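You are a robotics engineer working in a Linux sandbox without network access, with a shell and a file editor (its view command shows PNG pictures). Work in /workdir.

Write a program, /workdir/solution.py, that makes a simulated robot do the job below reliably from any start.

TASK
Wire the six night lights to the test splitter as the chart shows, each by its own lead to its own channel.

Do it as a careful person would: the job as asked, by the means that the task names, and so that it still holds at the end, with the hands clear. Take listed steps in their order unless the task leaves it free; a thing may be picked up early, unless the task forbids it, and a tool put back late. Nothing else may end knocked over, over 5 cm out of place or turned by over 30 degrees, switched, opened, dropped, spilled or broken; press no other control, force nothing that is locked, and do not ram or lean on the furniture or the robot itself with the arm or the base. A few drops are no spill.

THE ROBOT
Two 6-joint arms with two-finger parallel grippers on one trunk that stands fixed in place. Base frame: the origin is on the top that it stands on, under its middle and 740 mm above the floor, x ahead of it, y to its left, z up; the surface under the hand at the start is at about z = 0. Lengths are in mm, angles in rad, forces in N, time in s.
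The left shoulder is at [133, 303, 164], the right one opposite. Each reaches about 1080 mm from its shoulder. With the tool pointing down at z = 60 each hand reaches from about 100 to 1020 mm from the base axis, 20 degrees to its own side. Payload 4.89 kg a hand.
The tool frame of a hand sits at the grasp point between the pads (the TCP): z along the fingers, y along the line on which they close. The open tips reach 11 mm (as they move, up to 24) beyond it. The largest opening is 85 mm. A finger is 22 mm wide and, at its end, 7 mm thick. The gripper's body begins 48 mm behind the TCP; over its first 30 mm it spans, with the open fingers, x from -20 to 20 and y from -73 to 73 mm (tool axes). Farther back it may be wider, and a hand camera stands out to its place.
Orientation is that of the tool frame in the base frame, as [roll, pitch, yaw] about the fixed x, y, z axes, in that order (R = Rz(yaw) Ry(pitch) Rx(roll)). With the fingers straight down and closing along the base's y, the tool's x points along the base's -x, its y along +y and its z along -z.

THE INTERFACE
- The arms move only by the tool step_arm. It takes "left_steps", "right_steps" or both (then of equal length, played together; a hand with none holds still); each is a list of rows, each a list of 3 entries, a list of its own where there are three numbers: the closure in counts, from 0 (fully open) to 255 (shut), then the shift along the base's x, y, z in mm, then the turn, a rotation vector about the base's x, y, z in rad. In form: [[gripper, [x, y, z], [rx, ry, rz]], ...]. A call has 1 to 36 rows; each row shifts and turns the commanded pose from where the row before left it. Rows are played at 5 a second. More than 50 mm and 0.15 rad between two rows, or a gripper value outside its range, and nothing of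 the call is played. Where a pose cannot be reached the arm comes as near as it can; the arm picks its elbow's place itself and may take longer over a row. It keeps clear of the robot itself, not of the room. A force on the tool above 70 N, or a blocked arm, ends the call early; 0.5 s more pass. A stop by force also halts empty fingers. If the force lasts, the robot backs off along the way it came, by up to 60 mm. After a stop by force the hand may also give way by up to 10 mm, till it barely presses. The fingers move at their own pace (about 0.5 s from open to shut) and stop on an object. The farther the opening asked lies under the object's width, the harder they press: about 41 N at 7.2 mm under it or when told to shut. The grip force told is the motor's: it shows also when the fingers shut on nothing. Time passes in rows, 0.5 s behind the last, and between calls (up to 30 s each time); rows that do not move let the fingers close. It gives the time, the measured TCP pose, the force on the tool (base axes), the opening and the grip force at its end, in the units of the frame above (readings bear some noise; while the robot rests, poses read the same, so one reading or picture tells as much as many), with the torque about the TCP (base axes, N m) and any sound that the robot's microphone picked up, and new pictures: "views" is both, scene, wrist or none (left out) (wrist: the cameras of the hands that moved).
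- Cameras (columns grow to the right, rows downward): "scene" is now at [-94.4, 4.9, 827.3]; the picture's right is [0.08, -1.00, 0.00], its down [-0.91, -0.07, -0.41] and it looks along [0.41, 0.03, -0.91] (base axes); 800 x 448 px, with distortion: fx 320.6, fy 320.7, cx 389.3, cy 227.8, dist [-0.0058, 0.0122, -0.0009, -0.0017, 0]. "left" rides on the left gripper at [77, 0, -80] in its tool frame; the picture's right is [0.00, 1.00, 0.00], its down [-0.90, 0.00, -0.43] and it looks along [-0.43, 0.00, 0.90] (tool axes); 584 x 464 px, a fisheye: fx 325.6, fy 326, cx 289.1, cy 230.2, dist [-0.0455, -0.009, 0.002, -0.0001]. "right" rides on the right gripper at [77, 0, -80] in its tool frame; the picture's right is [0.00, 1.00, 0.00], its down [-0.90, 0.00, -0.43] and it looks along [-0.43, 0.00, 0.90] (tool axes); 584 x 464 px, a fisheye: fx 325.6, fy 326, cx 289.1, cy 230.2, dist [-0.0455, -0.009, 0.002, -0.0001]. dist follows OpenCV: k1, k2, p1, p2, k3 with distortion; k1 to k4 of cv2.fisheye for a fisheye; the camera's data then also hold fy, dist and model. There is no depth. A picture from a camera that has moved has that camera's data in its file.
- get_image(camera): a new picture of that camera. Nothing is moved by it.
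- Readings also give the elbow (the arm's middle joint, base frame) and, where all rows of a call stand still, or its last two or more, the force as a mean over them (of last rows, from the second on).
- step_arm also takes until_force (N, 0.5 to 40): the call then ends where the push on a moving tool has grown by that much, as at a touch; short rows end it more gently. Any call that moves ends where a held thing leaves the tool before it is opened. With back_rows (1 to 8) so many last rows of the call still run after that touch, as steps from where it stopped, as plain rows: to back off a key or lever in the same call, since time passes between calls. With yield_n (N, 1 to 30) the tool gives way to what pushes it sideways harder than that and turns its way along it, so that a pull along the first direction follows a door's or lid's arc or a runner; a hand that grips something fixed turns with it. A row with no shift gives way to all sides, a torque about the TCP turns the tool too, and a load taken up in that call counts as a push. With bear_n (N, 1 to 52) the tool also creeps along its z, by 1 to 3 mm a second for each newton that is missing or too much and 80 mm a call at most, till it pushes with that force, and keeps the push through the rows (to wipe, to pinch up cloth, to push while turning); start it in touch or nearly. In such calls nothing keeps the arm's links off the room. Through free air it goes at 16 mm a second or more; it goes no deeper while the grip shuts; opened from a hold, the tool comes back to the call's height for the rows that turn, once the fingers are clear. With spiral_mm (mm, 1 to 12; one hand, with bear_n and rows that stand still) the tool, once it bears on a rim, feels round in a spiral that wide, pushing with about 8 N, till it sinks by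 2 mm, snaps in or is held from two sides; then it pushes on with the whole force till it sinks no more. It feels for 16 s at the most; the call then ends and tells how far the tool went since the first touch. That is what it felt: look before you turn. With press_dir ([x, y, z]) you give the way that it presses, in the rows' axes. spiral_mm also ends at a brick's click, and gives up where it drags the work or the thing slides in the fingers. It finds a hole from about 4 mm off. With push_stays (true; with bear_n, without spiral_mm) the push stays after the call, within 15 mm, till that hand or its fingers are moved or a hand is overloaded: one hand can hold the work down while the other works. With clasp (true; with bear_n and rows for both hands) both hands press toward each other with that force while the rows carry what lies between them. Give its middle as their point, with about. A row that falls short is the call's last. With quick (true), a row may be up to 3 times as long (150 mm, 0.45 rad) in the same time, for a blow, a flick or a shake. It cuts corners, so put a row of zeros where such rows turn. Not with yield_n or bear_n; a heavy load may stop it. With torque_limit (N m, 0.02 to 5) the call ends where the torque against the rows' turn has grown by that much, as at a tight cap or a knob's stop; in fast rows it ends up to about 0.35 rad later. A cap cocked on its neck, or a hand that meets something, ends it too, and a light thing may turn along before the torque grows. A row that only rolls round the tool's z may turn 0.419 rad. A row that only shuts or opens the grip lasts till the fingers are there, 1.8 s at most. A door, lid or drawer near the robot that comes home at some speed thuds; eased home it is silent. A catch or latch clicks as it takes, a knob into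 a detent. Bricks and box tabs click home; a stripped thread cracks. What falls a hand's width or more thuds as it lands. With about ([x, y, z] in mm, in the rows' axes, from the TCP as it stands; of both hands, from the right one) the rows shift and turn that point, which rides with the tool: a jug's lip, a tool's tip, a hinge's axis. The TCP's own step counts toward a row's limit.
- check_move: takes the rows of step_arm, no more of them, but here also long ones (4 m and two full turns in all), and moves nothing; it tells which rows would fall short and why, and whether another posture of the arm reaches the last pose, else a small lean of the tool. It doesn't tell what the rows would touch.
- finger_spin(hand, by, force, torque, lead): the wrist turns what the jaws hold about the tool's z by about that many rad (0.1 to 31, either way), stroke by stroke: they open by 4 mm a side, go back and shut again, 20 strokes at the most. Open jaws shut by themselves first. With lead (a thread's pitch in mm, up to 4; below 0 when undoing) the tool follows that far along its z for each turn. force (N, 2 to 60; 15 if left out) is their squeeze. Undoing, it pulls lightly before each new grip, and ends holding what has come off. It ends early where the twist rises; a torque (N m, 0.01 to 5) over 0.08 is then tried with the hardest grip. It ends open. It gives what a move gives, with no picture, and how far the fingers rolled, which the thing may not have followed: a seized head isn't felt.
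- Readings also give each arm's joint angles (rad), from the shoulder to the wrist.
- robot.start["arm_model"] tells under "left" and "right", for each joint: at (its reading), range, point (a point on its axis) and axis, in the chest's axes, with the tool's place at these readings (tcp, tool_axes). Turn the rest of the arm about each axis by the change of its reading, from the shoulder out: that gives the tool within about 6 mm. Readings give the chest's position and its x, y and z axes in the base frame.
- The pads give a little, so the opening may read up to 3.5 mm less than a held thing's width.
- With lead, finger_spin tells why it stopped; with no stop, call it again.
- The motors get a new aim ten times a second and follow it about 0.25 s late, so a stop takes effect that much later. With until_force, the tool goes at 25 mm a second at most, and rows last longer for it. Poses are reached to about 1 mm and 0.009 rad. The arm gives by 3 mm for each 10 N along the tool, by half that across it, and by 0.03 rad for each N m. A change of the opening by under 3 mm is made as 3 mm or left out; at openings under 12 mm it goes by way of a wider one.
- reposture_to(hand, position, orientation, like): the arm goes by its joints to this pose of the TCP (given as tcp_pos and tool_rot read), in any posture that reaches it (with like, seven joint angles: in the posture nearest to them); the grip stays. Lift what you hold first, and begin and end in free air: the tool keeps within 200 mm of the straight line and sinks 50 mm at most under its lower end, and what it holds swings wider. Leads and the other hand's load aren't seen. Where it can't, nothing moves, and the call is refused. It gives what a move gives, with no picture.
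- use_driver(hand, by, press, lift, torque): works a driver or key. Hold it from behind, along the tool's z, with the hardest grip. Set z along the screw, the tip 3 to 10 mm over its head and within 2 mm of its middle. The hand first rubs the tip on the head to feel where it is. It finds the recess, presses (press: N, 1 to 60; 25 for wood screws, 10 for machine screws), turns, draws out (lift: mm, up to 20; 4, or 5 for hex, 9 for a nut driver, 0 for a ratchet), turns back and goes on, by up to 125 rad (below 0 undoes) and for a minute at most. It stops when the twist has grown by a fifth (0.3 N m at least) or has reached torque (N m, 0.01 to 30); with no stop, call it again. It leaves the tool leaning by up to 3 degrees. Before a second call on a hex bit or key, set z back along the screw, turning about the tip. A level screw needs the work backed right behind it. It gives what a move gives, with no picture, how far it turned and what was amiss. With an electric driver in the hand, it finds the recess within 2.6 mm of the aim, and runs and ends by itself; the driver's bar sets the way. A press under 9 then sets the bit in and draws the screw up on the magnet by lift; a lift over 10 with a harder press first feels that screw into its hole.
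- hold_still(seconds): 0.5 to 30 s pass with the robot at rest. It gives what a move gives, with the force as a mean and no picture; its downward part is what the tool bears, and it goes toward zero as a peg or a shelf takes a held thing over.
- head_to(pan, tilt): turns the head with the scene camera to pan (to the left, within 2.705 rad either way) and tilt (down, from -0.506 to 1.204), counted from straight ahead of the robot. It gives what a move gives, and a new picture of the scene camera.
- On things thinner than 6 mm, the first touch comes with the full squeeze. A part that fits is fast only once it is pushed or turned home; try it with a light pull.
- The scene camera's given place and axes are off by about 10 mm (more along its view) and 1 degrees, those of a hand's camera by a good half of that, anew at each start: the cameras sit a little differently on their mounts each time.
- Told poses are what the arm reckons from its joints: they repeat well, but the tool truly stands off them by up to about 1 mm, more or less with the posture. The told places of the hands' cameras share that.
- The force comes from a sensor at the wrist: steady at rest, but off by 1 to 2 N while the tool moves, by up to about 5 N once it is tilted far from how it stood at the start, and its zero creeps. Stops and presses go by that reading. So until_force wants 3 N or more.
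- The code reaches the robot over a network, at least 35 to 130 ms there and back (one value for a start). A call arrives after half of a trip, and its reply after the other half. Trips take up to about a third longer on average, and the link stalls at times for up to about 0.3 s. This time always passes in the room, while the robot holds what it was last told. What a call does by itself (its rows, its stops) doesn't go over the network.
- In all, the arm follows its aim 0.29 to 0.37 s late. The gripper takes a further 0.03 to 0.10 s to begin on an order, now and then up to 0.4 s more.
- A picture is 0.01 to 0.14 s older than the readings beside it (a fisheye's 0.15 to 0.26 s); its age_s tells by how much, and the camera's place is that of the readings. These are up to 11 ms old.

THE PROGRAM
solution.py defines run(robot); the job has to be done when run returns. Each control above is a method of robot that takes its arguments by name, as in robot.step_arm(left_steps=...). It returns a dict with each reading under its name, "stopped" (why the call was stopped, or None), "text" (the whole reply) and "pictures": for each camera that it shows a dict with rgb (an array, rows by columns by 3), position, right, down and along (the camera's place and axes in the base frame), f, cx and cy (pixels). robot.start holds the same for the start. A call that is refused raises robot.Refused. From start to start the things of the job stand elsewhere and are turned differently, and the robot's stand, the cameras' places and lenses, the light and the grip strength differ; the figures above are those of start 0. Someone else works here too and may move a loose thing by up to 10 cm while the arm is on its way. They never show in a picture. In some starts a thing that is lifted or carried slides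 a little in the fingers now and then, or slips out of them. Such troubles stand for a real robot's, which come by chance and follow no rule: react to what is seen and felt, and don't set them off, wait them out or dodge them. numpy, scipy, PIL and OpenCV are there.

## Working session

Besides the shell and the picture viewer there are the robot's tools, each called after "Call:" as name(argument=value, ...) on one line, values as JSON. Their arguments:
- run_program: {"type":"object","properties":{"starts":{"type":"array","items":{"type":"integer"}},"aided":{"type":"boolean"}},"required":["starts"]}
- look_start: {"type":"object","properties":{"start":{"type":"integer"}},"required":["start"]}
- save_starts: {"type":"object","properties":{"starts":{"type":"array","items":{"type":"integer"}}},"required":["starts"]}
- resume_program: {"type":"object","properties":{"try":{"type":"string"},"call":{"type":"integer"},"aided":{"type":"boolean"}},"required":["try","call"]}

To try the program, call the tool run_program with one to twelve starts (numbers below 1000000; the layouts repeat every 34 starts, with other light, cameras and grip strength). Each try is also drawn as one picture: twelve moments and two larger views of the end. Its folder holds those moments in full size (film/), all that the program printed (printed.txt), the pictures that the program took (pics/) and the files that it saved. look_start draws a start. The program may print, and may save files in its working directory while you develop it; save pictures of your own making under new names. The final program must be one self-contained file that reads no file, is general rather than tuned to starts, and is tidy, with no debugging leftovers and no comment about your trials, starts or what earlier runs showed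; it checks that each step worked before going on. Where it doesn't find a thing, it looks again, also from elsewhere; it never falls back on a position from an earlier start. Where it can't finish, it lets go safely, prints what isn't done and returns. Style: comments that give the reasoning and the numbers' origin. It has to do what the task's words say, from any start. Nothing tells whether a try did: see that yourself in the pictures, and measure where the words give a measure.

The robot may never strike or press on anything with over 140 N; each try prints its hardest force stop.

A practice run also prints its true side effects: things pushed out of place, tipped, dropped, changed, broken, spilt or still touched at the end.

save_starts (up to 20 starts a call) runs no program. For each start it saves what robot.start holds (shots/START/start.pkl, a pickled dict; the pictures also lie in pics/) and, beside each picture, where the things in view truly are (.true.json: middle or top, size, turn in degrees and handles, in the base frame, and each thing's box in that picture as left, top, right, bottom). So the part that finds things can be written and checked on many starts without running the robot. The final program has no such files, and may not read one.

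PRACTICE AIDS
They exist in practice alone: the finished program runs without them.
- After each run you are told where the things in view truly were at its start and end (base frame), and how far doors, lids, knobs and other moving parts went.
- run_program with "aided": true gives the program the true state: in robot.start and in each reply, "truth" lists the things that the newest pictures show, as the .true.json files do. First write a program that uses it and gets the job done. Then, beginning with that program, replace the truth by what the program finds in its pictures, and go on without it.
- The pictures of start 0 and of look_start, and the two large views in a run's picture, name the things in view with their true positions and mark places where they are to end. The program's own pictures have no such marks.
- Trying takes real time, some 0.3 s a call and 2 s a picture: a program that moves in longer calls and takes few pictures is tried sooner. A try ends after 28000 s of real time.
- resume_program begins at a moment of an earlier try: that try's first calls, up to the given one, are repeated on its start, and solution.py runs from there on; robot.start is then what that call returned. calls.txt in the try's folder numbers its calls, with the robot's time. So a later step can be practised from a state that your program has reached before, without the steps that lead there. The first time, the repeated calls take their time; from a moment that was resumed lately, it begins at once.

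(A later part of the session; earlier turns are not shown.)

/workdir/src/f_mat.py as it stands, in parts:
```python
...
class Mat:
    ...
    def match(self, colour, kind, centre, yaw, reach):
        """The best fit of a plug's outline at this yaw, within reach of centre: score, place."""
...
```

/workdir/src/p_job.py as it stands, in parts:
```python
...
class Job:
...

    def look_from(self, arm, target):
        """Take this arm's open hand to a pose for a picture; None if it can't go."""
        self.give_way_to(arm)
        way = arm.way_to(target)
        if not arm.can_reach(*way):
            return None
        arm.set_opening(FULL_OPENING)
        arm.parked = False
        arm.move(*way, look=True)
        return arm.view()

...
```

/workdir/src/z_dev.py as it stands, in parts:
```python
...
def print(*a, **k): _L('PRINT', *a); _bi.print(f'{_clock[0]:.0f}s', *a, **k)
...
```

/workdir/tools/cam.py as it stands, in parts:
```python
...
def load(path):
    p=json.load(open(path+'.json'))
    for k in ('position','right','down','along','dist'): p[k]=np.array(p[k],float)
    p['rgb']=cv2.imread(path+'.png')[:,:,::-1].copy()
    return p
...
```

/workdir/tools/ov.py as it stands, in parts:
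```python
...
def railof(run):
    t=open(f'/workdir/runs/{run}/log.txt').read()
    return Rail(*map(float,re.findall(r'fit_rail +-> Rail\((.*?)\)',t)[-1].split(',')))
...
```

Call:
run_program(starts=[0,2,5,7,11,13,16,25,26,30], aided=true)

```text
start 0: the program ran to its end; ended at 533 s after 286 calls; force stops 0; side effects: none; picture: runs/013_start0/film.png
truly, at the start (base frame, mm): black lead middle [301.0, 2.0, 2.0]; black flat plug middle [300.0, 119.0, 6.0], turned 171.0 degrees; black round plug middle [339.0, 113.0, 6.0], turned 171.0 degrees; red lead middle [84.0, 177.0, 2.0]; red flat plug middle [71.0, 293.0, 6.0], turned 176.0 degrees; red round plug middle [111.0, 291.0, 6.0], turned 176.0 degrees; blue lead middle [298.0, -212.0, 2.0]; blue flat plug middle [302.0, -95.0, 6.0], turned 169.0 degrees; blue round plug middle [341.0, -103.0, 6.0], turned 168.0 degrees; yellow lead middle [191.0, -189.0, 2.0]; yellow flat plug middle [161.0, -76.0, 6.0], turned -175.0 degrees; yellow round plug middle [201.0, -72.0, 6.0], turned -175.0 degrees; white lead middle [219.0, 77.0, 2.0]; white flat plug middle [193.0, 191.0, 6.0], turned -177.0 degrees; white round plug middle [233.0, 193.0, 6.0], turned -177.0 degrees; green lead middle [324.0, 220.0, 2.0]
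truly, at the end (base frame, mm): black lead middle [319.0, 275.0, 13.0]; black flat plug middle [381.0, 128.0, 33.0], turned 87.0 degrees; black round plug middle [381.0, 418.0, 33.0], turned 90.0 degrees; red lead middle [285.0, 215.0, 26.0]; red flat plug middle [381.0, 96.0, 33.0], turned 90.0 degrees; red round plug middle [381.0, 325.0, 33.0], turned -90.0 degrees; blue lead middle [287.0, 212.0, 24.0]; blue flat plug middle [381.0, 158.0, 33.0], turned 90.0 degrees; blue round plug middle [381.0, 232.0, 33.0], turned 90.0 degrees; yellow lead middle [270.0, -14.0, 15.0]; yellow flat plug middle [381.0, 34.0, 33.0], turned 90.0 degrees; yellow round plug middle [381.0, -72.0, 33.0], turned 90.0 degrees; white lead middle [276.0, -83.0, 14.0]; white flat plug middle [381.0, 2.0, 33.0], turned 92.0 degrees; white round plug middle [381.0, -165.0, 33.0], turned 90.0 degrees; green lead middle [316.0, -98.0, 15.0]
532s Not done: []

start 2: the program ran to its end; ended at 622 s after 345 calls; force stops 0; side effects: nl lead red a is still touched; picture: runs/013_start2/film.png
truly, at the start (base frame, mm): black lead middle [406.0, 329.0, 2.0]; black flat plug middle [362.0, 437.0, 6.0], turned -168.0 degrees; black round plug middle [401.0, 446.0, 6.0], turned -168.0 degrees; red lead middle [221.0, 566.0, 2.0]; red flat plug middle [200.0, 681.0, 6.0], turned -179.0 degrees; red round plug middle [240.0, 681.0, 6.0], turned -179.0 degrees; blue lead middle [285.0, 77.0, 4.0]; blue flat plug middle [329.0, 185.0, 6.0], turned 149.0 degrees; blue round plug middle [363.0, 164.0, 6.0], turned 148.0 degrees; yellow lead middle [231.0, 131.0, 2.0]; yellow flat plug middle [154.0, 220.0, 6.0], turned -149.0 degrees; yellow round plug middle [189.0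, 240.0, 6.0], turned -149.0 degrees; white lead middle [307.0, 336.0, 2.0]; white flat plug middle [227.0, 421.0, 6.0], turned -147.0 degrees; white round plug middle [260.0, 443.0, 6.0], turned -147.0 degrees; green lead middle [327.0, 467.0, 3.0]
truly, at the end (base frame, mm): black lead middle [356.0, 521.0, 21.0]; black flat plug middle [431.0, 376.0, 33.0], turned 91.0 degrees; red lead middle [297.0, 466.0, 16.0]; red flat plug middle [409.0, 347.0, 32.0], turned 90.0 degrees; blue lead middle [319.0, 448.0, 19.0]; blue flat plug middle [431.0, 408.0, 33.0], turned 90.0 degrees; blue round plug middle [431.0, 482.0, 33.0], turned -90.0 degrees; yellow lead middle [320.0, 235.0, 14.0]; yellow flat plug middle [431.0, 284.0, 33.0], turned 90.0 degrees; yellow round plug middle [431.0, 178.0, 33.0], turned 90.0 degrees; white lead middle [374.0, 153.0, 14.0]; white flat plug middle [431.0, 252.0, 33.0], turned 93.0 degrees; white round plug middle [431.0, 85.0, 33.0], turned 90.0 degrees; green lead middle [381.0, 157.0, 18.0]; green flat plug middle [431.0, 315.0, 33.0], turned 89.0 degrees; green round plug middle [431.0, -8.0, 33.0], turned 89.0 degrees
622s CAP

start 5: the program ran to its end; ended at 621 s after 326 calls; force stops 0; side effects: nl lead white a is still touched; picture: runs/013_start5/film.png
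truly, at the start (base frame, mm): black lead middle [386.0, 291.0, 2.0]; black flat plug middle [329.0, 393.0, 6.0], turned -160.0 degrees; black round plug middle [366.0, 406.0, 6.0], turned -160.0 degrees; red lead middle [254.0, 548.0, 2.0]; red flat plug middle [189.0, 645.0, 6.0], turned -156.0 degrees; red round plug middle [225.0, 661.0, 6.0], turned -156.0 degrees; blue lead middle [334.0, -6.0, 2.0]; blue flat plug middle [325.0, 110.0, 6.0], turned 166.0 degrees; blue round plug middle [364.0, 101.0, 6.0], turned 166.0 degrees; yellow lead middle [254.0, 45.0, 2.0]; yellow flat plug middle [247.0, 162.0, 6.0], turned 174.0 degrees; yellow round plug middle [287.0, 157.0, 6.0], turned 174.0 degrees; white lead middle [316.0, 278.0, 2.0]; white flat plug middle [234.0, 361.0, 6.0], turned -145.0 degrees; white round plug middle [267.0, 384.0, 6.0], turned -145.0 degrees; green lead middle [414.0, 541.0, 2.0]
truly, at the end (base frame, mm): black lead middle [357.0, 523.0, 14.0]; black flat plug middle [431.0, 377.0, 32.0], turned -91.0 degrees; red lead middle [279.0, 562.0, 2.0]; blue lead middle [329.0, 444.0, 14.0]; blue flat plug middle [430.0, 408.0, 33.0], turned 89.0 degrees; blue round plug middle [431.0, 482.0, 33.0], turned 90.0 degrees; yellow lead middle [284.0, 260.0, 7.0]; yellow flat plug middle [431.0, 283.0, 33.0], turned 90.0 degrees; yellow round plug middle [257.0, 109.0, 6.0], turned -10.0 degrees; white lead middle [326.0, 158.0, 15.0]; white flat plug middle [429.0, 252.0, 33.0], turned 90.0 degrees; white round plug middle [431.0, 85.0, 33.0], turned -90.0 degrees; green lead middle [369.0, 154.0, 16.0]; green flat plug middle [431.0, 315.0, 33.0], turned 89.0 degrees; green round plug middle [431.0, -8.0, 33.0], turned 90.0 degrees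; wiring chart middle [627.0, 345.0, 133.0], turned -90.0 degrees
236s Trying again: the left arm fell short of its aim.
621s CAP

start 7: the program ran to its end; ended at 560 s after 330 calls; force stops 0; side effects: none; picture: runs/013_start7/film.png
truly, at the start (base frame, mm): black lead middle [406.0, 330.0, 2.0]; black flat plug middle [347.0, 423.0, 6.0], turned -144.0 degrees; black round plug middle [379.0, 446.0, 6.0], turned -144.0 degrees; red lead middle [254.0, 536.0, 2.0]; red flat plug middle [235.0, 652.0, 6.0], turned 179.0 degrees; red round plug middle [275.0, 652.0, 6.0], turned 179.0 degrees; blue lead middle [366.0, 72.0, 2.0]; blue flat plug middle [329.0, 183.0, 6.0], turned -171.0 degrees; blue round plug middle [368.0, 189.0, 6.0], turned -171.0 degrees; yellow lead middle [214.0, 68.0, 2.0]; yellow flat plug middle [187.0, 182.0, 6.0], turned -177.0 degrees; yellow round plug middle [227.0, 185.0, 6.0], turned -177.0 degrees; white lead middle [227.0, 270.0, 2.0]; white flat plug middle [189.0, 383.0, 6.0], turned 172.0 degrees; white round plug middle [229.0, 378.0, 6.0], turned 172.0 degrees; green lead middle [320.0, 516.0, 4.0]
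truly, at the end (base frame, mm): black lead middle [356.0, 523.0, 13.0]; black flat plug middle [430.0, 377.0, 32.0], turned -92.0 degrees; black round plug middle [431.0, 668.0, 33.0], turned 91.0 degrees; red lead middle [335.0, 465.0, 17.0]; red flat plug middle [430.0, 346.0, 33.0], turned 90.0 degrees; red round plug middle [431.0, 575.0, 33.0], turned -90.0 degrees; blue lead middle [326.0, 437.0, 14.0]; blue flat plug middle [431.0, 408.0, 33.0], turned 90.0 degrees; blue round plug middle [431.0, 482.0, 33.0], turned 90.0 degrees; yellow lead middle [320.0, 229.0, 14.0]; yellow flat plug middle [431.0, 284.0, 33.0], turned 89.0 degrees; yellow round plug middle [431.0, 178.0, 33.0], turned 90.0 degrees; white lead middle [327.0, 155.0, 15.0]; white flat plug middle [431.0, 253.0, 33.0], turned 90.0 degrees; white round plug middle [431.0, 85.0, 33.0], turned 90.0 degrees; green lead middle [381.0, 156.0, 17.0]
376s Trying again: no hold on the white lead is in reach.
560s Not done: []

start 11: the program ran to its end; ended at 516 s after 279 calls; force stops 0; side effects: none; picture: runs/013_start11/film.png
truly, at the start (base frame, mm): black lead middle [307.0, 187.0, 2.0]; black flat plug middle [322.0, 303.0, 6.0], turned 163.0 degrees; black round plug middle [360.0, 291.0, 6.0], turned 163.0 degrees; red lead middle [236.0, 438.0, 2.0]; red flat plug middle [254.0, 553.0, 6.0], turned 161.0 degrees; red round plug middle [292.0, 541.0, 6.0], turned 161.0 degrees; blue lead middle [345.0, -58.0, 2.0]; blue flat plug middle [342.0, 53.0, 6.0], turned 176.0 degrees; blue round plug middle [382.0, 50.0, 6.0], turned 176.0 degrees; yellow lead middle [229.0, -7.0, 2.0]; yellow flat plug middle [255.0, 107.0, 6.0], turned 157.0 degrees;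 yellow round plug middle [292.0, 92.0, 6.0], turned 157.0 degrees; white lead middle [395.0, 282.0, 5.0]; white flat plug middle [332.0, 374.0, 6.0], turned -149.0 degrees; white round plug middle [366.0, 395.0, 6.0], turned -149.0 degrees; green lead middle [351.0, 434.0, 2.0]
truly, at the end (base frame, mm): black lead middle [355.0, 473.0, 14.0]; black flat plug middle [431.0, 327.0, 33.0], turned 88.0 degrees; black round plug middle [431.0, 618.0, 33.0], turned -90.0 degrees; red lead middle [339.0, 417.0, 18.0]; red flat plug middle [431.0, 296.0, 33.0], turned 89.0 degrees; red round plug middle [431.0, 525.0, 33.0], turned 96.0 degrees; blue lead middle [387.0, 325.0, 24.0]; blue flat plug middle [431.0, 358.0, 32.0], turned 90.0 degrees; blue round plug middle [431.0, 431.0, 34.0], turned 94.0 degrees; yellow lead middle [320.0, 180.0, 12.0]; yellow flat plug middle [431.0, 233.0, 33.0], turned 92.0 degrees; yellow round plug middle [431.0, 128.0, 33.0], turned 90.0 degrees; white lead middle [382.0, 169.0, 25.0]; white flat plug middle [431.0, 203.0, 33.0], turned 90.0 degrees; white round plug middle [431.0, 35.0, 33.0], turned 89.0 degrees; green lead middle [372.0, 101.0, 25.0]
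516s Not done: []

start 13: the program crashed; ended at 526 s after 369 calls; force stops 0; side effects: nl lead black b is still touched; picture: runs/013_start13/film.png
truly, at the start (base frame, mm): black lead middle [313.0, 336.0, 2.0]; black flat plug middle [308.0, 453.0, 6.0], turned 173.0 degrees; black round plug middle [347.0, 448.0, 6.0], turned 173.0 degrees; red lead middle [48.0, 600.0, 2.0]; red flat plug middle [96.0, 707.0, 6.0], turned 146.0 degrees; red round plug middle [129.0, 685.0, 6.0], turned 146.0 degrees; blue lead middle [359.0, 133.0, 2.0]; blue flat plug middle [333.0, 245.0, 6.0], turned -174.0 degrees; blue round plug middle [370.0, 251.0, 6.0], turned -177.0 degrees; yellow lead middle [216.0, 110.0, 2.0]; yellow flat plug middle [229.0, 226.0, 6.0], turned 164.0 degrees; yellow round plug middle [268.0, 215.0, 6.0], turned 164.0 degrees; white lead middle [177.0, 231.0, 2.0]; white flat plug middle [177.0, 347.0, 6.0], turned 170.0 degrees; white round plug middle [217.0, 341.0, 6.0], turned 170.0 degrees; green lead middle [281.0, 512.0, 2.0]
truly, at the end (base frame, mm): black lead middle [300.0, 573.0, 27.0]; black flat plug middle [381.0, 427.0, 33.0], turned 89.0 degrees; black round plug middle [376.0, 718.0, 31.0], turned -94.0 degrees; red lead middle [48.0, 600.0, 2.0]; red flat plug middle [96.0, 707.0, 6.0], turned 146.0 degrees; red round plug middle [129.0, 685.0, 6.0], turned 146.0 degrees; blue lead middle [272.0, 511.0, 22.0]; blue flat plug middle [380.0, 458.0, 32.0], turned 88.0 degrees; blue round plug middle [381.0, 532.0, 33.0], turned -90.0 degrees; yellow lead middle [269.0, 286.0, 17.0]; yellow flat plug middle [381.0, 333.0, 33.0], turned 90.0 degrees; yellow round plug middle [381.0, 228.0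, 34.0], turned 90.0 degrees; white lead middle [177.0, 234.0, 2.0]; white flat plug middle [176.0, 350.0, 6.0], turned 168.0 degrees; white round plug middle [218.0, 345.0, 6.0], turned 169.0 degrees; green lead middle [319.0, 204.0, 16.0]
320s Trying again: no hold on the white lead is in reach.
344s Trying again: no hold on the white lead is in reach.
368s Trying again: no hold on the white lead is in reach.
392s Trying again: no hold on the white lead is in reach.
Traceback (most recent call last):
  File "solution.py", line 1225, in run
    try: _run(_Spy(robot))
         ~~~~^^^^^^^^^^^^^
  File "solution.py", line 1148, in run
    job.work()
    ~~~~~~~~^^
  File "solution.py", line 1137, in work
    self.advance(hold)
    ~~~~~~~~~~~~^^^^^^
  File "solution.py", line 1060, in advance
    elif not self.plug_in(hold, tip):
             ~~~~~~~~~~~~^^^^^^^^^^^
  File "solution.py", line 1119, in plug_in
    if home or depth() > 1.5 and (push(27) or depth() > 3 and push(42)):
                                                              ~~~~^^^^
  File "solution.py", line 1102, in push
    arm.feel(arm.pose() + [*(30 * ahead), 0, 0], force, 1.5, **options)
    ~~~~~~~~^^^^^^^^^^^^^^^^^^^^^^^^^^^^^^^^^^^^^^^^^^^^^^^^^^^^^^^^^^^
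  File "solution.py", line 617, in feel
    self.play(self.rows(poses + poses[-1:] * SETTLE_ROWS * look)[:MAX_ROWS], look, until_force=force, **options)
    ~~~~~~~~~^^^^^^^^^^^^^^^^^^^^^^^^^^^^^^^^^^^^^^^^^^^^^^^^^^^^^^^^^^^^^^^^^^^^^^^^^^^^^^^^^^^^^^^^^^^^^^^^^^^
  File "solution.py", line 599, in play
    self.read(self.robot.step_arm(**{self.hand + "_steps": rows}, views="wrist" if look else "none", **options))
              ~~~~~~~~~~~~~~~~~~~^^^^^^^^^^^^^^^^^^^^^^^^^^^^^^^^^^^^^^^^^^^^^^^^^^^^^^^^^^^^^^^^^^^^^^^^^^^^^^
  File "solution.py", line 1194, in g
    r = f(**k); _n[0] += 1; _clock[0] = r.get('clock', _clock[0])
Refused: 42 is not a number from 0.5 to 40

start 16: the program ran to its end; ended at 551 s after 292 calls; force stops 0; side effects: none; picture: runs/013_start16/film.png
truly, at the start (base frame, mm): black lead middle [261.0, -9.0, 2.0]; black flat plug middle [280.0, 106.0, 6.0], turned 161.0 degrees; black round plug middle [318.0, 93.0, 6.0], turned 161.0 degrees; red lead middle [241.0, 204.0, 2.0]; red flat plug middle [192.0, 311.0, 6.0], turned -165.0 degrees; red round plug middle [231.0, 321.0, 6.0], turned -165.0 degrees; blue lead middle [292.0, -259.0, 2.0]; blue flat plug middle [310.0, -167.0, 6.0], turned -174.0 degrees; blue round plug middle [350.0, -162.0, 6.0], turned -174.0 degrees; yellow lead middle [214.0, -184.0, 2.0]; yellow flat plug middle [162.0, -79.0, 6.0], turned -163.0 degrees; yellow round plug middle [200.0, -68.0, 6.0], turned -163.0 degrees; white lead middle [156.0, 21.0, 2.0]; white flat plug middle [158.0, 138.0, 6.0], turned 169.0 degrees; white round plug middle [198.0, 130.0, 6.0], turned 169.0 degrees; green lead middle [360.0, 280.0, 2.0]
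truly, at the end (base frame, mm): black lead middle [321.0, 276.0, 12.0]; black flat plug middle [381.0, 127.0, 32.0], turned 89.0 degrees; black round plug middle [381.0, 418.0, 33.0], turned 90.0 degrees; red lead middle [285.0, 215.0, 20.0]; red flat plug middle [381.0, 96.0, 33.0], turned 90.0 degrees; red round plug middle [381.0, 325.0, 33.0], turned -90.0 degrees; blue lead middle [296.0, 235.0, 29.0]; blue flat plug middle [381.0, 158.0, 33.0], turned 90.0 degrees; blue round plug middle [381.0, 232.0, 33.0], turned 90.0 degrees; yellow lead middle [270.0, -15.0, 12.0]; yellow flat plug middle [381.0, 34.0, 33.0], turned 89.0 degrees; white lead middle [275.0, -79.0, 16.0]; white flat plug middle [381.0, 2.0, 33.0], turned 91.0 degrees; green lead middle [317.0, -97.0, 15.0]; green flat plug middle [381.0, 64.0, 33.0], turned 92.0 degrees; green round plug middle [381.0, -258.0, 33.0], turned 90.0 degrees
551s Not done: []

start 25: the program crashed; ended at 11 s after 2 calls; force stops 1, the hardest at 70 N; side effects: none; picture: runs/013_start25/film.png
truly, at the start (base frame, mm): black lead middle [401.0, 394.0, 3.0]; black flat plug middle [380.0, 509.0, 6.0], turned -179.0 degrees; black round plug middle [420.0, 509.0, 6.0], turned -179.0 degrees; red lead middle [202.0, 562.0, 2.0]; red flat plug middle [136.0, 659.0, 6.0], turned -156.0 degrees; red round plug middle [173.0, 676.0, 6.0], turned -156.0 degrees; blue lead middle [365.0, 89.0, 2.0]; blue flat plug middle [367.0, 187.0, 6.0], turned -165.0 degrees; blue round plug middle [405.0, 198.0, 6.0], turned -165.0 degrees; yellow lead middle [156.0, 256.0, 2.0]; yellow flat plug middle [149.0, 373.0, 6.0], turned 174.0 degrees; yellow round plug middle [189.0, 369.0, 6.0],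 turned 174.0 degrees; white lead middle [251.0, 271.0, 2.0]; white flat plug middle [223.0, 384.0, 6.0], turned -176.0 degrees; white round plug middle [263.0, 387.0, 6.0], turned -176.0 degrees; green lead middle [361.0, 551.0, 2.0]
truly, at the end (base frame, mm): black lead middle [401.0, 394.0, 3.0]; black flat plug middle [380.0, 509.0, 6.0], turned -179.0 degrees; black round plug middle [420.0, 509.0, 6.0], turned -179.0 degrees; red lead middle [202.0, 562.0, 2.0]; red flat plug middle [136.0, 659.0, 6.0], turned -156.0 degrees; red round plug middle [173.0, 676.0, 6.0], turned -156.0 degrees; blue lead middle [365.0, 89.0, 2.0]; blue flat plug middle [367.0, 187.0, 6.0], turned -165.0 degrees; blue round plug middle [405.0, 198.0, 6.0], turned -165.0 degrees; yellow lead middle [156.0, 256.0, 2.0]; yellow flat plug middle [149.0, 373.0, 6.0], turned 174.0 degrees; yellow round plug middle [189.0, 369.0, 6.0], turned 174.0 degrees; white lead middle [251.0, 271.0, 2.0]; white flat plug middle [223.0, 384.0, 6.0], turned -176.0 degrees; white round plug middle [263.0, 387.0, 6.0], turned -176.0 degrees; green lead middle [361.0, 551.0, 2.0]
Traceback (most recent call last):
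  File "solution.py", line 1225, in run
    try: _run(_Spy(robot))
         ~~~~^^^^^^^^^^^^^
  File "solution.py", line 1148, in run
    job.work()
    ~~~~~~~~^^
  File "solution.py", line 1127, in work
    self.get_bearings()
    ~~~~~~~~~~~~~~~~~^^
  File "solution.py", line 939, in get_bearings
    arm.park()
    ~~~~~~~~^^
  File "solution.py", line 643, in park
    self.move(self.within_reach(pose([*self.point[:2], PARK_Z], self.pose()[3])),
    ~~~~~~~~~^^^^^^^^^^^^^^^^^^^^^^^^^^^^^^^^^^^^^^^^^^^^^^^^^^^^^^^^^^^^^^^^^^^^
  File "solution.py", line 609, in move
    raise Setback(f"the {self.hand} arm was stopped: {self.reply['stopped']}")
<run_path>.Setback: the right arm was stopped: stopped in row 25 (right hand): the force on the tool passed its limit at 70 N (the readings are from after the stop); the commanded pose is now the measured one

start 26: the program ran to its end; ended at 592 s after 349 calls; force stops 0; side effects: none; picture: runs/013_start26/film.png
truly, at the start (base frame, mm): black lead middle [356.0, 90.0, 2.0]; black flat plug middle [311.0, 197.0, 6.0], turned -167.0 degrees; black round plug middle [350.0, 206.0, 6.0], turned -167.0 degrees; red lead middle [200.0, 210.0, 2.0]; red flat plug middle [115.0, 291.0, 6.0], turned -143.0 degrees; red round plug middle [147.0, 315.0, 6.0], turned -143.0 degrees; blue lead middle [258.0, -253.0, 3.0]; blue flat plug middle [306.0, -142.0, 6.0], turned 155.0 degrees; blue round plug middle [327.0, -167.0, 6.0], turned 153.0 degrees; yellow lead middle [212.0, -246.0, 3.0]; yellow flat plug middle [203.0, -129.0, 6.0], turned 176.0 degrees; yellow round plug middle [227.0, -133.0, 6.0], turned -175.0 degrees; white lead middle [121.0, -7.0, 2.0]; white flat plug middle [154.0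, 104.0, 6.0], turned 154.0 degrees; white round plug middle [190.0, 87.0, 6.0], turned 154.0 degrees; green lead middle [294.0, 249.0, 2.0]
truly, at the end (base frame, mm): black lead middle [316.0, 270.0, 16.0]; black flat plug middle [380.0, 128.0, 32.0], turned 87.0 degrees; black round plug middle [380.0, 418.0, 33.0], turned 90.0 degrees; red lead middle [286.0, 214.0, 22.0]; red flat plug middle [381.0, 96.0, 33.0], turned 90.0 degrees; red round plug middle [381.0, 325.0, 33.0], turned -90.0 degrees; blue lead middle [270.0, 205.0, 22.0]; blue flat plug middle [381.0, 158.0, 33.0], turned 89.0 degrees; blue round plug middle [381.0, 232.0, 33.0], turned -90.0 degrees; yellow lead middle [271.0, -27.0, 13.0]; yellow flat plug middle [381.0, 34.0, 33.0], turned 89.0 degrees; yellow round plug middle [381.0, -72.0, 33.0], turned 90.0 degrees; white lead middle [274.0, -79.0, 16.0]; white flat plug middle [380.0, 2.0, 33.0], turned 91.0 degrees; white round plug middle [381.0, -165.0, 33.0], turned 90.0 degrees; green lead middle [318.0, -97.0, 15.0]
592s Not done: []

start 30: the program ran to its end; ended at 620 s after 314 calls; force stops 0; side effects: nl lead yellow a is still touched; picture: runs/013_start30/film.png
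truly, at the start (base frame, mm): black lead middle [342.0, 25.0, 2.0]; black flat plug middle [325.0, 123.0, 6.0], turned -177.0 degrees; black round plug middle [365.0, 126.0, 6.0], turned -177.0 degrees; red lead middle [275.0, 261.0, 4.0]; red flat plug middle [237.0, 370.0, 6.0], turned -170.0 degrees; red round plug middle [271.0, 379.0, 6.0], turned -176.0 degrees; blue lead middle [365.0, -166.0, 2.0]; blue flat plug middle [342.0, -52.0, 6.0], turned -178.0 degrees; blue round plug middle [382.0, -51.0, 6.0], turned -178.0 degrees; yellow lead middle [257.0, -183.0, 2.0]; yellow flat plug middle [223.0, -71.0, 6.0], turned -173.0 degrees; yellow round plug middle [263.0, -66.0, 6.0], turned -173.0 degrees; white lead middle [256.0, 2.0, 4.0]; white flat plug middle [208.0, 87.0, 6.0], turned 174.0 degrees; white round plug middle [248.0, 83.0, 6.0], turned 174.0 degrees; green lead middle [289.0, 269.0, 4.0]
truly, at the end (base frame, mm): black lead middle [365.0, 326.0, 16.0]; black flat plug middle [431.0, 176.0, 33.0], turned 93.0 degrees; black round plug middle [431.0, 468.0, 33.0], turned -90.0 degrees; red lead middle [253.0, 335.0, 4.0]; red flat plug middle [312.0, 430.0, 6.0], turned -24.0 degrees; red round plug middle [361.0, 376.0, 6.0], turned -69.0 degrees; blue lead middle [322.0, 244.0, 22.0]; blue flat plug middle [431.0, 207.0, 33.0], turned 90.0 degrees; blue round plug middle [431.0, 282.0, 33.0], turned -89.0 degrees; yellow lead middle [281.0, -19.0, 16.0]; yellow flat plug middle [411.0, 83.0, 60.0], turned 90.0 degrees; yellow round plug middle [295.0, -197.0, 6.0], turned 20.0 degrees; white lead middle [263.0, 5.0, 3.0]; white flat plug middle [208.0, 87.0, 6.0], turned 175.0 degrees; white round plug middle [249.0, 83.0, 6.0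], turned 177.0 degrees; green lead middle [368.0, -47.0, 16.0]
365s Trying again: the left arm fell short of its aim.
620s CAP
```

```bash
cd /workdir && head -20 runs/013_start25/log.txt | cut -c1-300; cat runs/013_start25/calls.txt | cut -c1-300
```

```text
#1 5.3s move<park<get_bearings l [-285.8  708.6  379.9] F[-0.1  0.   0. ] w85.2
#2 11.1s move<park<get_bearings r [ 299.9 -794.7  380.1] F[ 1.3  2.5 -0.7] w85.2 STOP !!stopped in row 25 (right hand): the force on the tool passed its limit at 70 N (the readings are from after the stop); the commanded pose is now the measured one
Traceback (most recent call last):
  File "solution.py", line 1225, in run
    try: _run(_Spy(robot))
         ~~~~^^^^^^^^^^^^^
  File "solution.py", line 1148, in run
    job.work()
    ~~~~~~~~^^
  File "solution.py", line 1127, in work
    self.get_bearings()
    ~~~~~~~~~~~~~~~~~^^
  File "solution.py", line 939, in get_bearings
    arm.park()
    ~~~~~~~~^^
  File "solution.py", line 643, in park
    self.move(self.within_reach(pose([*self.point[:2], PARK_Z], self.pose()[3])),
    ~~~~~~~~~^^^^^^^^^^^^^^^^^^^^^^^^^^^^^^^^^^^^^^^^^^^^^^^^^^^^^^^^^^^^^^^^^^^^
1 5.3 s step_arm
2 11.1 s step_arm
```

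View /workdir/runs/013_start25/film.png

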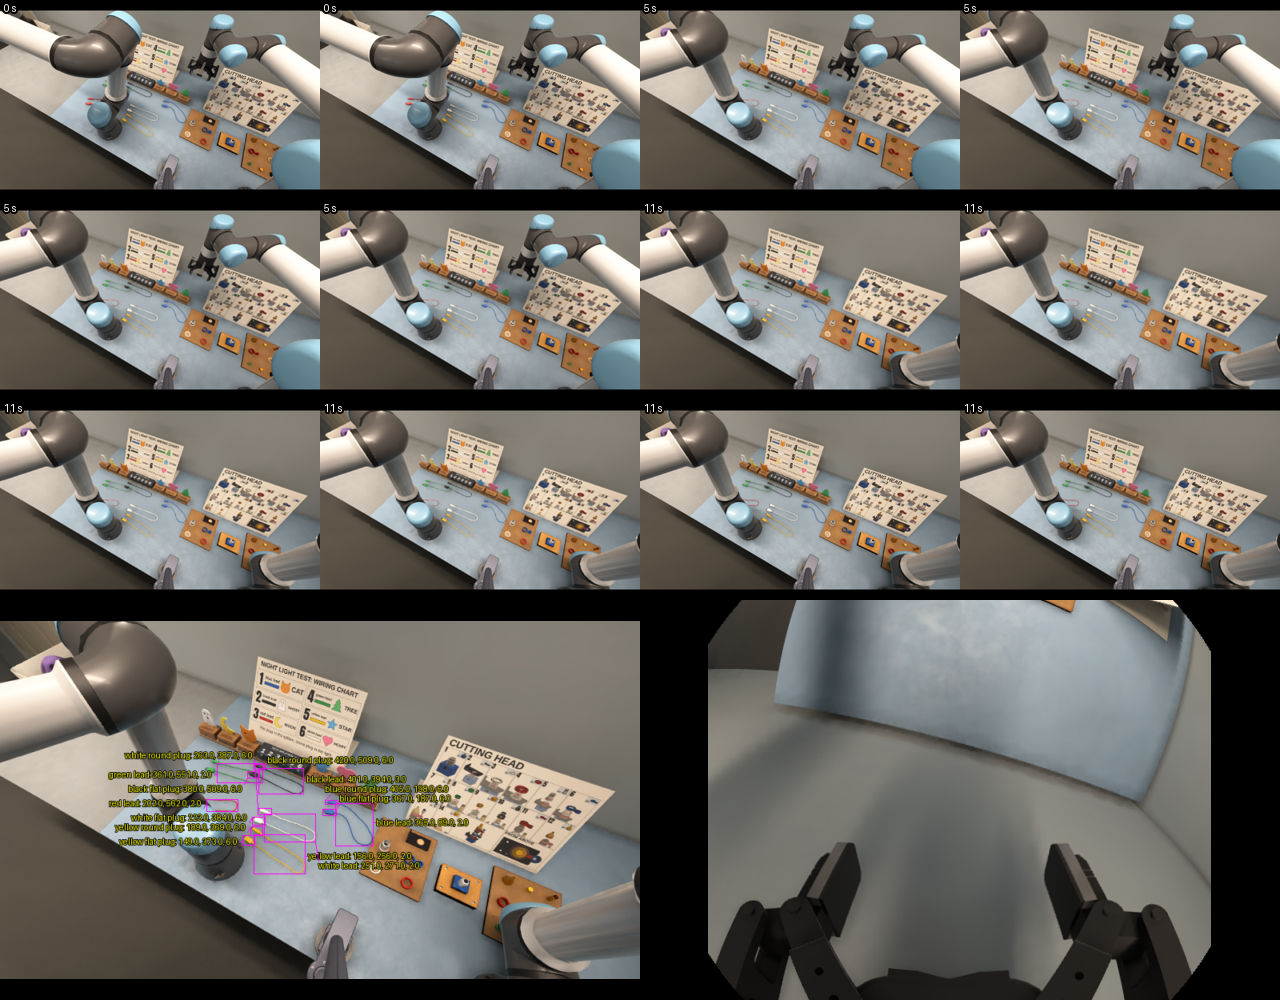

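```bash
cd /workdir && cat > tools/sum.py <<'EOF'
"""sum.py run [from_s to_s]: one line per take"""
import sys,re
run=sys.argv[1];lo=float(sys.argv[2]) if len(sys.argv)>2 else 0;hi=float(sys.argv[3]) if len(sys.argv)>3 else 1e9
t=0;plan='';looks=0;cur=None;out=[]
for l in open(f'/workdir/runs/{run}/log.txt'):
    l=l.rstrip()
    m=re.match(r'#(\d+) ([\d.]+)s',l)
    if m: t=float(m.group(2));n=int(m.group(1))
    if not lo<=t<=hi: continue
    if '= plan' in l: plan=l.split('-> ',1)[1]
    if ' PIC' in l and 'look_from' in l: looks+=1
    if l.startswith('#') and 'work_fingers<take' in l:
        ih=re.search(r'w[\d.]+ PIC.*',l).group(0).replace(' PIC','')
        out.append(f"#{n} {t:.0f}s L{looks} {re.sub(r' open .* cost',' c',plan)} {ih}");looks=0
    elif l.startswith('#') and 'push<plug_in' in l and out:
        d=re.search(r'tip\[ *(\S+)',l);out[-1]+=f" |{re.search(r'uf(\d+)',l).group(1)}:{float(d.group(1)) if d else 0:.1f}"+('*' if 'snap' in l else '')+('POP' if 'pop' in l else '')
    elif l.startswith('PRINT') or '!!' in l or ('HEARD' in l) or 'Error' in l: out.append(f'    {t:.0f}s '+l[:230])
print('\n'.join(out))
EOF
python3 - <<'EOF'
import json,glob
for s in range(34):
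    ys=[]
    for f in glob.glob(f'/workdir/shots/{s}/pics/*.true.json'):
        for t in json.load(open(f))['things']:
            if 'chart' in t['name'] and 'wiring' in t['name']: ys.append((t['centre'][0],t['centre'][1],t['yaw']))
    print(s,ys[:1],end='; ')
EOF
for s in 0 2 5; do echo; echo == $s; python3 tools/sum.py 013_start$s; done
```

```text
0 []; 1 []; 2 []; 3 []; 4 []; 5 []; 6 []; 7 []; 8 []; 9 []; 10 []; 11 []; 12 []; 13 []; 14 []; 15 []; 16 []; 17 []; 18 []; 19 []; 20 []; 21 []; 22 []; 23 []; 24 []; 25 []; 26 []; 27 []; 28 []; 29 []; 30 []; 31 []; 32 []; 33 []; 
== 0
#16 38s L3 <right black flat ->1 at [299.1 115.2  25.5] yaw 81 tilt 0 c 0.0 land [ -9. 267.]> w17.2 inhand[-4.2  0.1 19.7] tilt90 |12:-0.1 |19:8.8*
#40 88s L4 <right green flat ->3 at [279.1 323.4  25.5] yaw 103 tilt 0 c 0.0 land [ 106. -163.]> w16.8 |12:3.9 |19:8.4*
#60 129s L2 <right black round ->6 at [  0.8 244.7  25.5] yaw 160 tilt 0 c 0.0> w12.0 inhand[-1.7  0.2 19.4] tilt90 |12:6.9 |19:10.9*
#79 163s L2 <right blue flat ->0 at [300.5 -98.9  25.5] yaw 80 tilt 0 c 0.0 land [-15. 223.]> w16.8 inhand[-3.9  0.3 19.9] tilt90 |12:3.4 |19:6.1 |27:8.2*
#104 213s L4 <right green round ->11 at [ 108.6 -164.2   25.5] yaw -114 tilt 0 c 0.4> w12.0 |12:6.6 |19:10.8*
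#123 246s L2 <right white cord ->None at [192.3 147.5  22.7] yaw 98 tilt 0 c 30.0 land [  80. -260.]> w2.3
#153 282s L2 <right blue round ->8 at [ -4.7 128.2  26.9] yaw -166 tilt 12 c 1.0> w12.0 inhand[-1.7  0.1 21.7] tilt90 |12:6.1 |19:7.6 |27:12.5*
#173 317s L2 <right white flat ->5 at [238.   78.9  25.5] yaw -0 tilt 0 c 0.1 land [  55. -268.]> w16.8 inhand[-2.1 -0.5 20.1] tilt90 |12:5.1 |19:7.5 |27:10.9*
#196 371s L2 <left white round ->10 at [  99.2 -243.2   25.5] yaw -124 tilt 0 c 0.0> w12.0 inhand[-1.8 -0.2 19.2] tilt90 |12:7.4 |19:11.2*
#215 401s L2 <left yellow flat ->4 at [159.9 -75.9  25.5] yaw 94 tilt 0 c 0.0 land [ 243. -198.]> w16.8 inhand[-3.1 -0.1 19.5] tilt90 |12:2.0 |19:10.4*
#235 437s L2 <left yellow round ->9 at [ 222.6 -161.    25.5] yaw -59 tilt 0 c 0.0> w11.5 inhand[-3.  -0.  19.3] tilt90 |12:7.1 |19:10.7*
#258 479s L2 <right red flat ->2 at [ 70.  287.2  25.5] yaw 88 tilt 0 c 0.4 land [137. 253.]> w17.2 inhand[-6.   0.1 19.2] tilt90 |12:5.7 |19:10.1*
#278 516s L2 <right red round ->7 at [147.5 289.3  25.5] yaw 96 tilt 0 c 0.0> w11.5 inhand[-2.3  0.1 20.2] tilt90 |12:6.8 |19:10.6*
    532s PRINT Not done: []

== 2
#17 49s L3 <left green flat ->3 at [366.3 541.9  25.5] yaw 85 tilt 0 c 0.0 land [164.   3.]> w16.8 |12:1.0 |19:6.6 |27:9.9*
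#38 90s L2 <left black flat ->1 at [363.4 433.7  25.5] yaw 101 tilt 0 c 0.0 land [298. 686.]> w17.2 inhand[-2.9 -0.  20. ] tilt90 |12:-0.4 |19:8.5*
#58 128s L2 <left black round ->6 at [289.2 651.9  25.5] yaw 76 tilt 0 c 0.0> w12.0 inhand[-1.2 -0.4 19.6] tilt90 |12:7.5 |19:10.1*
#81 160s L3 <left blue flat ->0 at [326.9 182.3  25.5] yaw 59 tilt 0 c 0.0 land [292. 681.]> w16.8 inhand[-3.1  0.1 19.4] tilt90 |12:-0.6 |19:6.3 |27:8.6*
#100 198s L2 <left green flat ->3 at [427.  316.2  52.5] yaw -0 tilt 0 c 9.0 land [307. -23.]> w17.2
    200s #101 199.7s move l [406.6 316.7  52.3] F[ 0.1 -0.2  0.1] w17.2 HEARD pop |12:2.5 |19:4.9 |27:8.7*
#120 236s L2 <left green flat ->3 at [427.  316.2  52.5] yaw -0 tilt 0 c 9.0 land [307. -23.]> w17.2
    238s #121 238.2s move l [407.2 316.   52.6] F[ 0.4 -0.1 -0.8] w17.2 HEARD pop |12:3.6 |19:5.9 |27:8.8*
#140 275s L2 <left green flat ->3 at [427.  316.2  52.5] yaw -0 tilt 0 c 9.0 land [307. -23.]> w17.2
    277s #141 276.9s move l [406.5 316.7  52.6] F[ 0.5 -0.4  0.4] w17.2 HEARD pop |12:3.3 |19:4.8 |27:8.6*
#160 314s L2 <left green flat ->3 at [427.  316.2  52.5] yaw -0 tilt 0 c 9.0 land [307. -23.]> w17.2
    316s #161 315.6s move l [407.5 316.1  52.5] F[ 0.  -0.2  0.1] w17.2 HEARD pop |12:3.9 |19:5.3 |27:9.0*
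#182 354s L2 <left green round ->11 at [295.6  81.1  25.5] yaw -54 tilt 0 c 0.0> w12.0 |12:4.8 |19:6.4 |27:9.9*
#215 399s L2 <right white flat ->5 at [227.6 421.   25.5] yaw 127 tilt 0 c 0.0> w16.8 inhand[-1.  -1.  20.2] tilt90 |12:4.5 |19:6.9 |27:10.6*
#235 433s L2 <right white round ->10 at [288.9 373.   25.5] yaw 118 tilt 0 c 0.0> w12.0 inhand[-1.6 -0.4 19.3] tilt90 |12:5.6 |19:10.4*
#255 472s L2 <left blue round ->8 at [269.3 691.   25.5] yaw 77 tilt 0 c 0.0> w11.5 inhand[-2.5 -0.1 18.7] tilt90 |12:5.2 |19:6.1 |27:10.7*
#300 533s L4 <right yellow flat ->4 at [165.1 222.4  25.5] yaw 159 tilt 0 c 0.0 land [292.  54.]> w16.8 inhand[-3.4 -0.3 19.4] tilt90 |12:3.7 |19:7.6*
#320 571s L2 <right yellow round ->9 at [297.4  40.5  25.5] yaw -65 tilt 0 c 0.0> w12.0 inhand[-4.2  0.3 19.2] tilt90 |12:5.2 |19:8.0 |27:10.2*
#341 608s L2 <left red flat ->2 at [199.8 677.9  25.5] yaw 90 tilt 0 c 0.0 land [309. 687.]> w17.2 inhand[-3.5 -0.5 19.1] tilt90
    622s PRINT CAP

== 5
#21 52s L4 <left black round ->6 at [367.7 404.2  25.5] yaw 110 tilt 0 c 6.0 land [293. 396.]> w11.8 inhand[-3.   0.4 19.8] tilt90 |12:10.0*
#40 91s L2 <left green flat ->3 at [369.3 637.5  25.5] yaw 119 tilt 0 c 0.0 land [155.  25.]> w16.6 |12:0.3 |19:9.0*
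#61 141s L2 <left black round ->6 at [429.2 667.6  52.5] yaw -0 tilt 0 c 9.0 land [293. 396.]> w11.8 inhand[-1.4  0.1 19.6] tilt89
    142s #62 142.4s move l [409.9 667.5  52.3] F[ 0.4  0.4 -0.7] w11.8 HEARD pop |12:10.8*
#83 186s L4 <left black round ->6 at [429.2 667.6  52.5] yaw -0 tilt 0 c 9.0 land [293. 396.]> w11.8 inhand[-1.7  0.  19.6] tilt89
    188s #84 188.1s move l [409.  668.1  52.6] F[ 0.3 -0.1 -0.1] w11.8 HEARD pop |12:8.5 |19:10.4*
#106 232s L3 <left black flat ->1 at [237.2 545.3  27.1] yaw -91 tilt 24 c 2.1> w16.6 inhand[-3.5  0.1 25.5] tilt90
    236s #108 235.5s move<plug_in l [349.3 433.1  85.1] F[ 1.1 -0.3 -0.1] w16.6 !!REACH rm can: row 9 (row 9: the arm would meet the robot's body; short by 17.0 mm and 0.14 rad)
    236s #109 236.4s move<plug_in l [349.3 433.2  85.1] F[ 1.4 -0.2 -0.6] w16.6 !!REACH rm can: row 1 (row 1: the arm would meet the robot's body; short by 19.0 mm and 0.14 rad)
    236s PRINT Trying again: the left arm fell short of its aim.
#122 253s L2 <left black flat ->1 at [367.6 424.   25.5] yaw -53 tilt 0 c 0.0> w16.6 inhand[-2.4 -0.3 20.2] tilt90 |12:5.5 |19:9.6*
#141 283s L2 <left blue flat ->0 at [324.2 106.5  25.5] yaw 77 tilt 0 c 0.0 land [155. 118.]> w17.0 inhand[-3.5  0.1 19.9] tilt90 |12:2.5 |19:5.7 |27:7.8*
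#160 321s L2 <left blue flat ->0 at [428.7 407.1  52.5] yaw -0 tilt 0 c 9.0 land [294. 679.]> w17.0 inhand[-1.9 -0.2 22.7] tilt89
    323s #161 322.7s move l [409.6 407.1  55.7] F[ 0.4 -0.1  0.4] w17.0 HEARD pop |12:4.2 |19:8.3*
#179 357s L2 <left green flat ->3 at [428.5 314.1  52.5] yaw -0 tilt 0 c 9.0 land [155.  25.]> w17.0
    359s #180 358.6s move l [409.  314.4  52.9] F[ 0.2  0.3 -0.1] w17.0 HEARD pop |12:5.3 |19:9.8*
#200 396s L2 <left green round ->11 at [192.1  97.6  25.5] yaw -90 tilt 0 c 0.0> w11.8 |12:7.1 |19:10.0*
#219 428s L2 <left white cord ->None at [306.3 348.8  24.1] yaw 126 tilt 12 c 31.1 land [135. -26.]> w3.0
#234 459s L2 <left blue flat ->0 at [428.7 407.1  52.5] yaw -0 tilt 0 c 9.0 land [165.  93.]> w17.0 inhand[-1.2 -0.3 22.1] tilt88
    461s #235 460.9s move l [408.9 407.2  55.6] F[-0.1  0.6  0. ] w17.0 HEARD pop |12:6.0 |19:9.4*
#255 499s L2 <left blue round ->8 at [201.1 143.   25.5] yaw -112 tilt 0 c 0.0> w11.8 inhand[-1.5 -0.4 19.5] tilt89 |12:0.8 |19:5.6 |27:10.6*
#275 530s L2 <left white round ->10 at [314.  193.2  25.5] yaw -23 tilt 0 c 6.0 land [226. 325.]> w11.5 inhand[-1.7 -0.3 18.3] tilt93 |12:6.4 |19:8.6 |27:11.1*
#300 571s L3 <left yellow flat ->4 at [248.1 158.5  25.5] yaw 86 tilt 0 c 0.0 land [165. -31.]> w16.6 inhand[-2.3 -0.  19. ] tilt90 |12:5.0 |19:8.9*
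#320 608s L2 <left white flat ->5 at [210.6 176.5  25.5] yaw 106 tilt 0 c 1.4> w16.6 inhand[-0.8  0.4 19.9] tilt90 |12:3.0 |19:10.4*
    621s PRINT CAP
```

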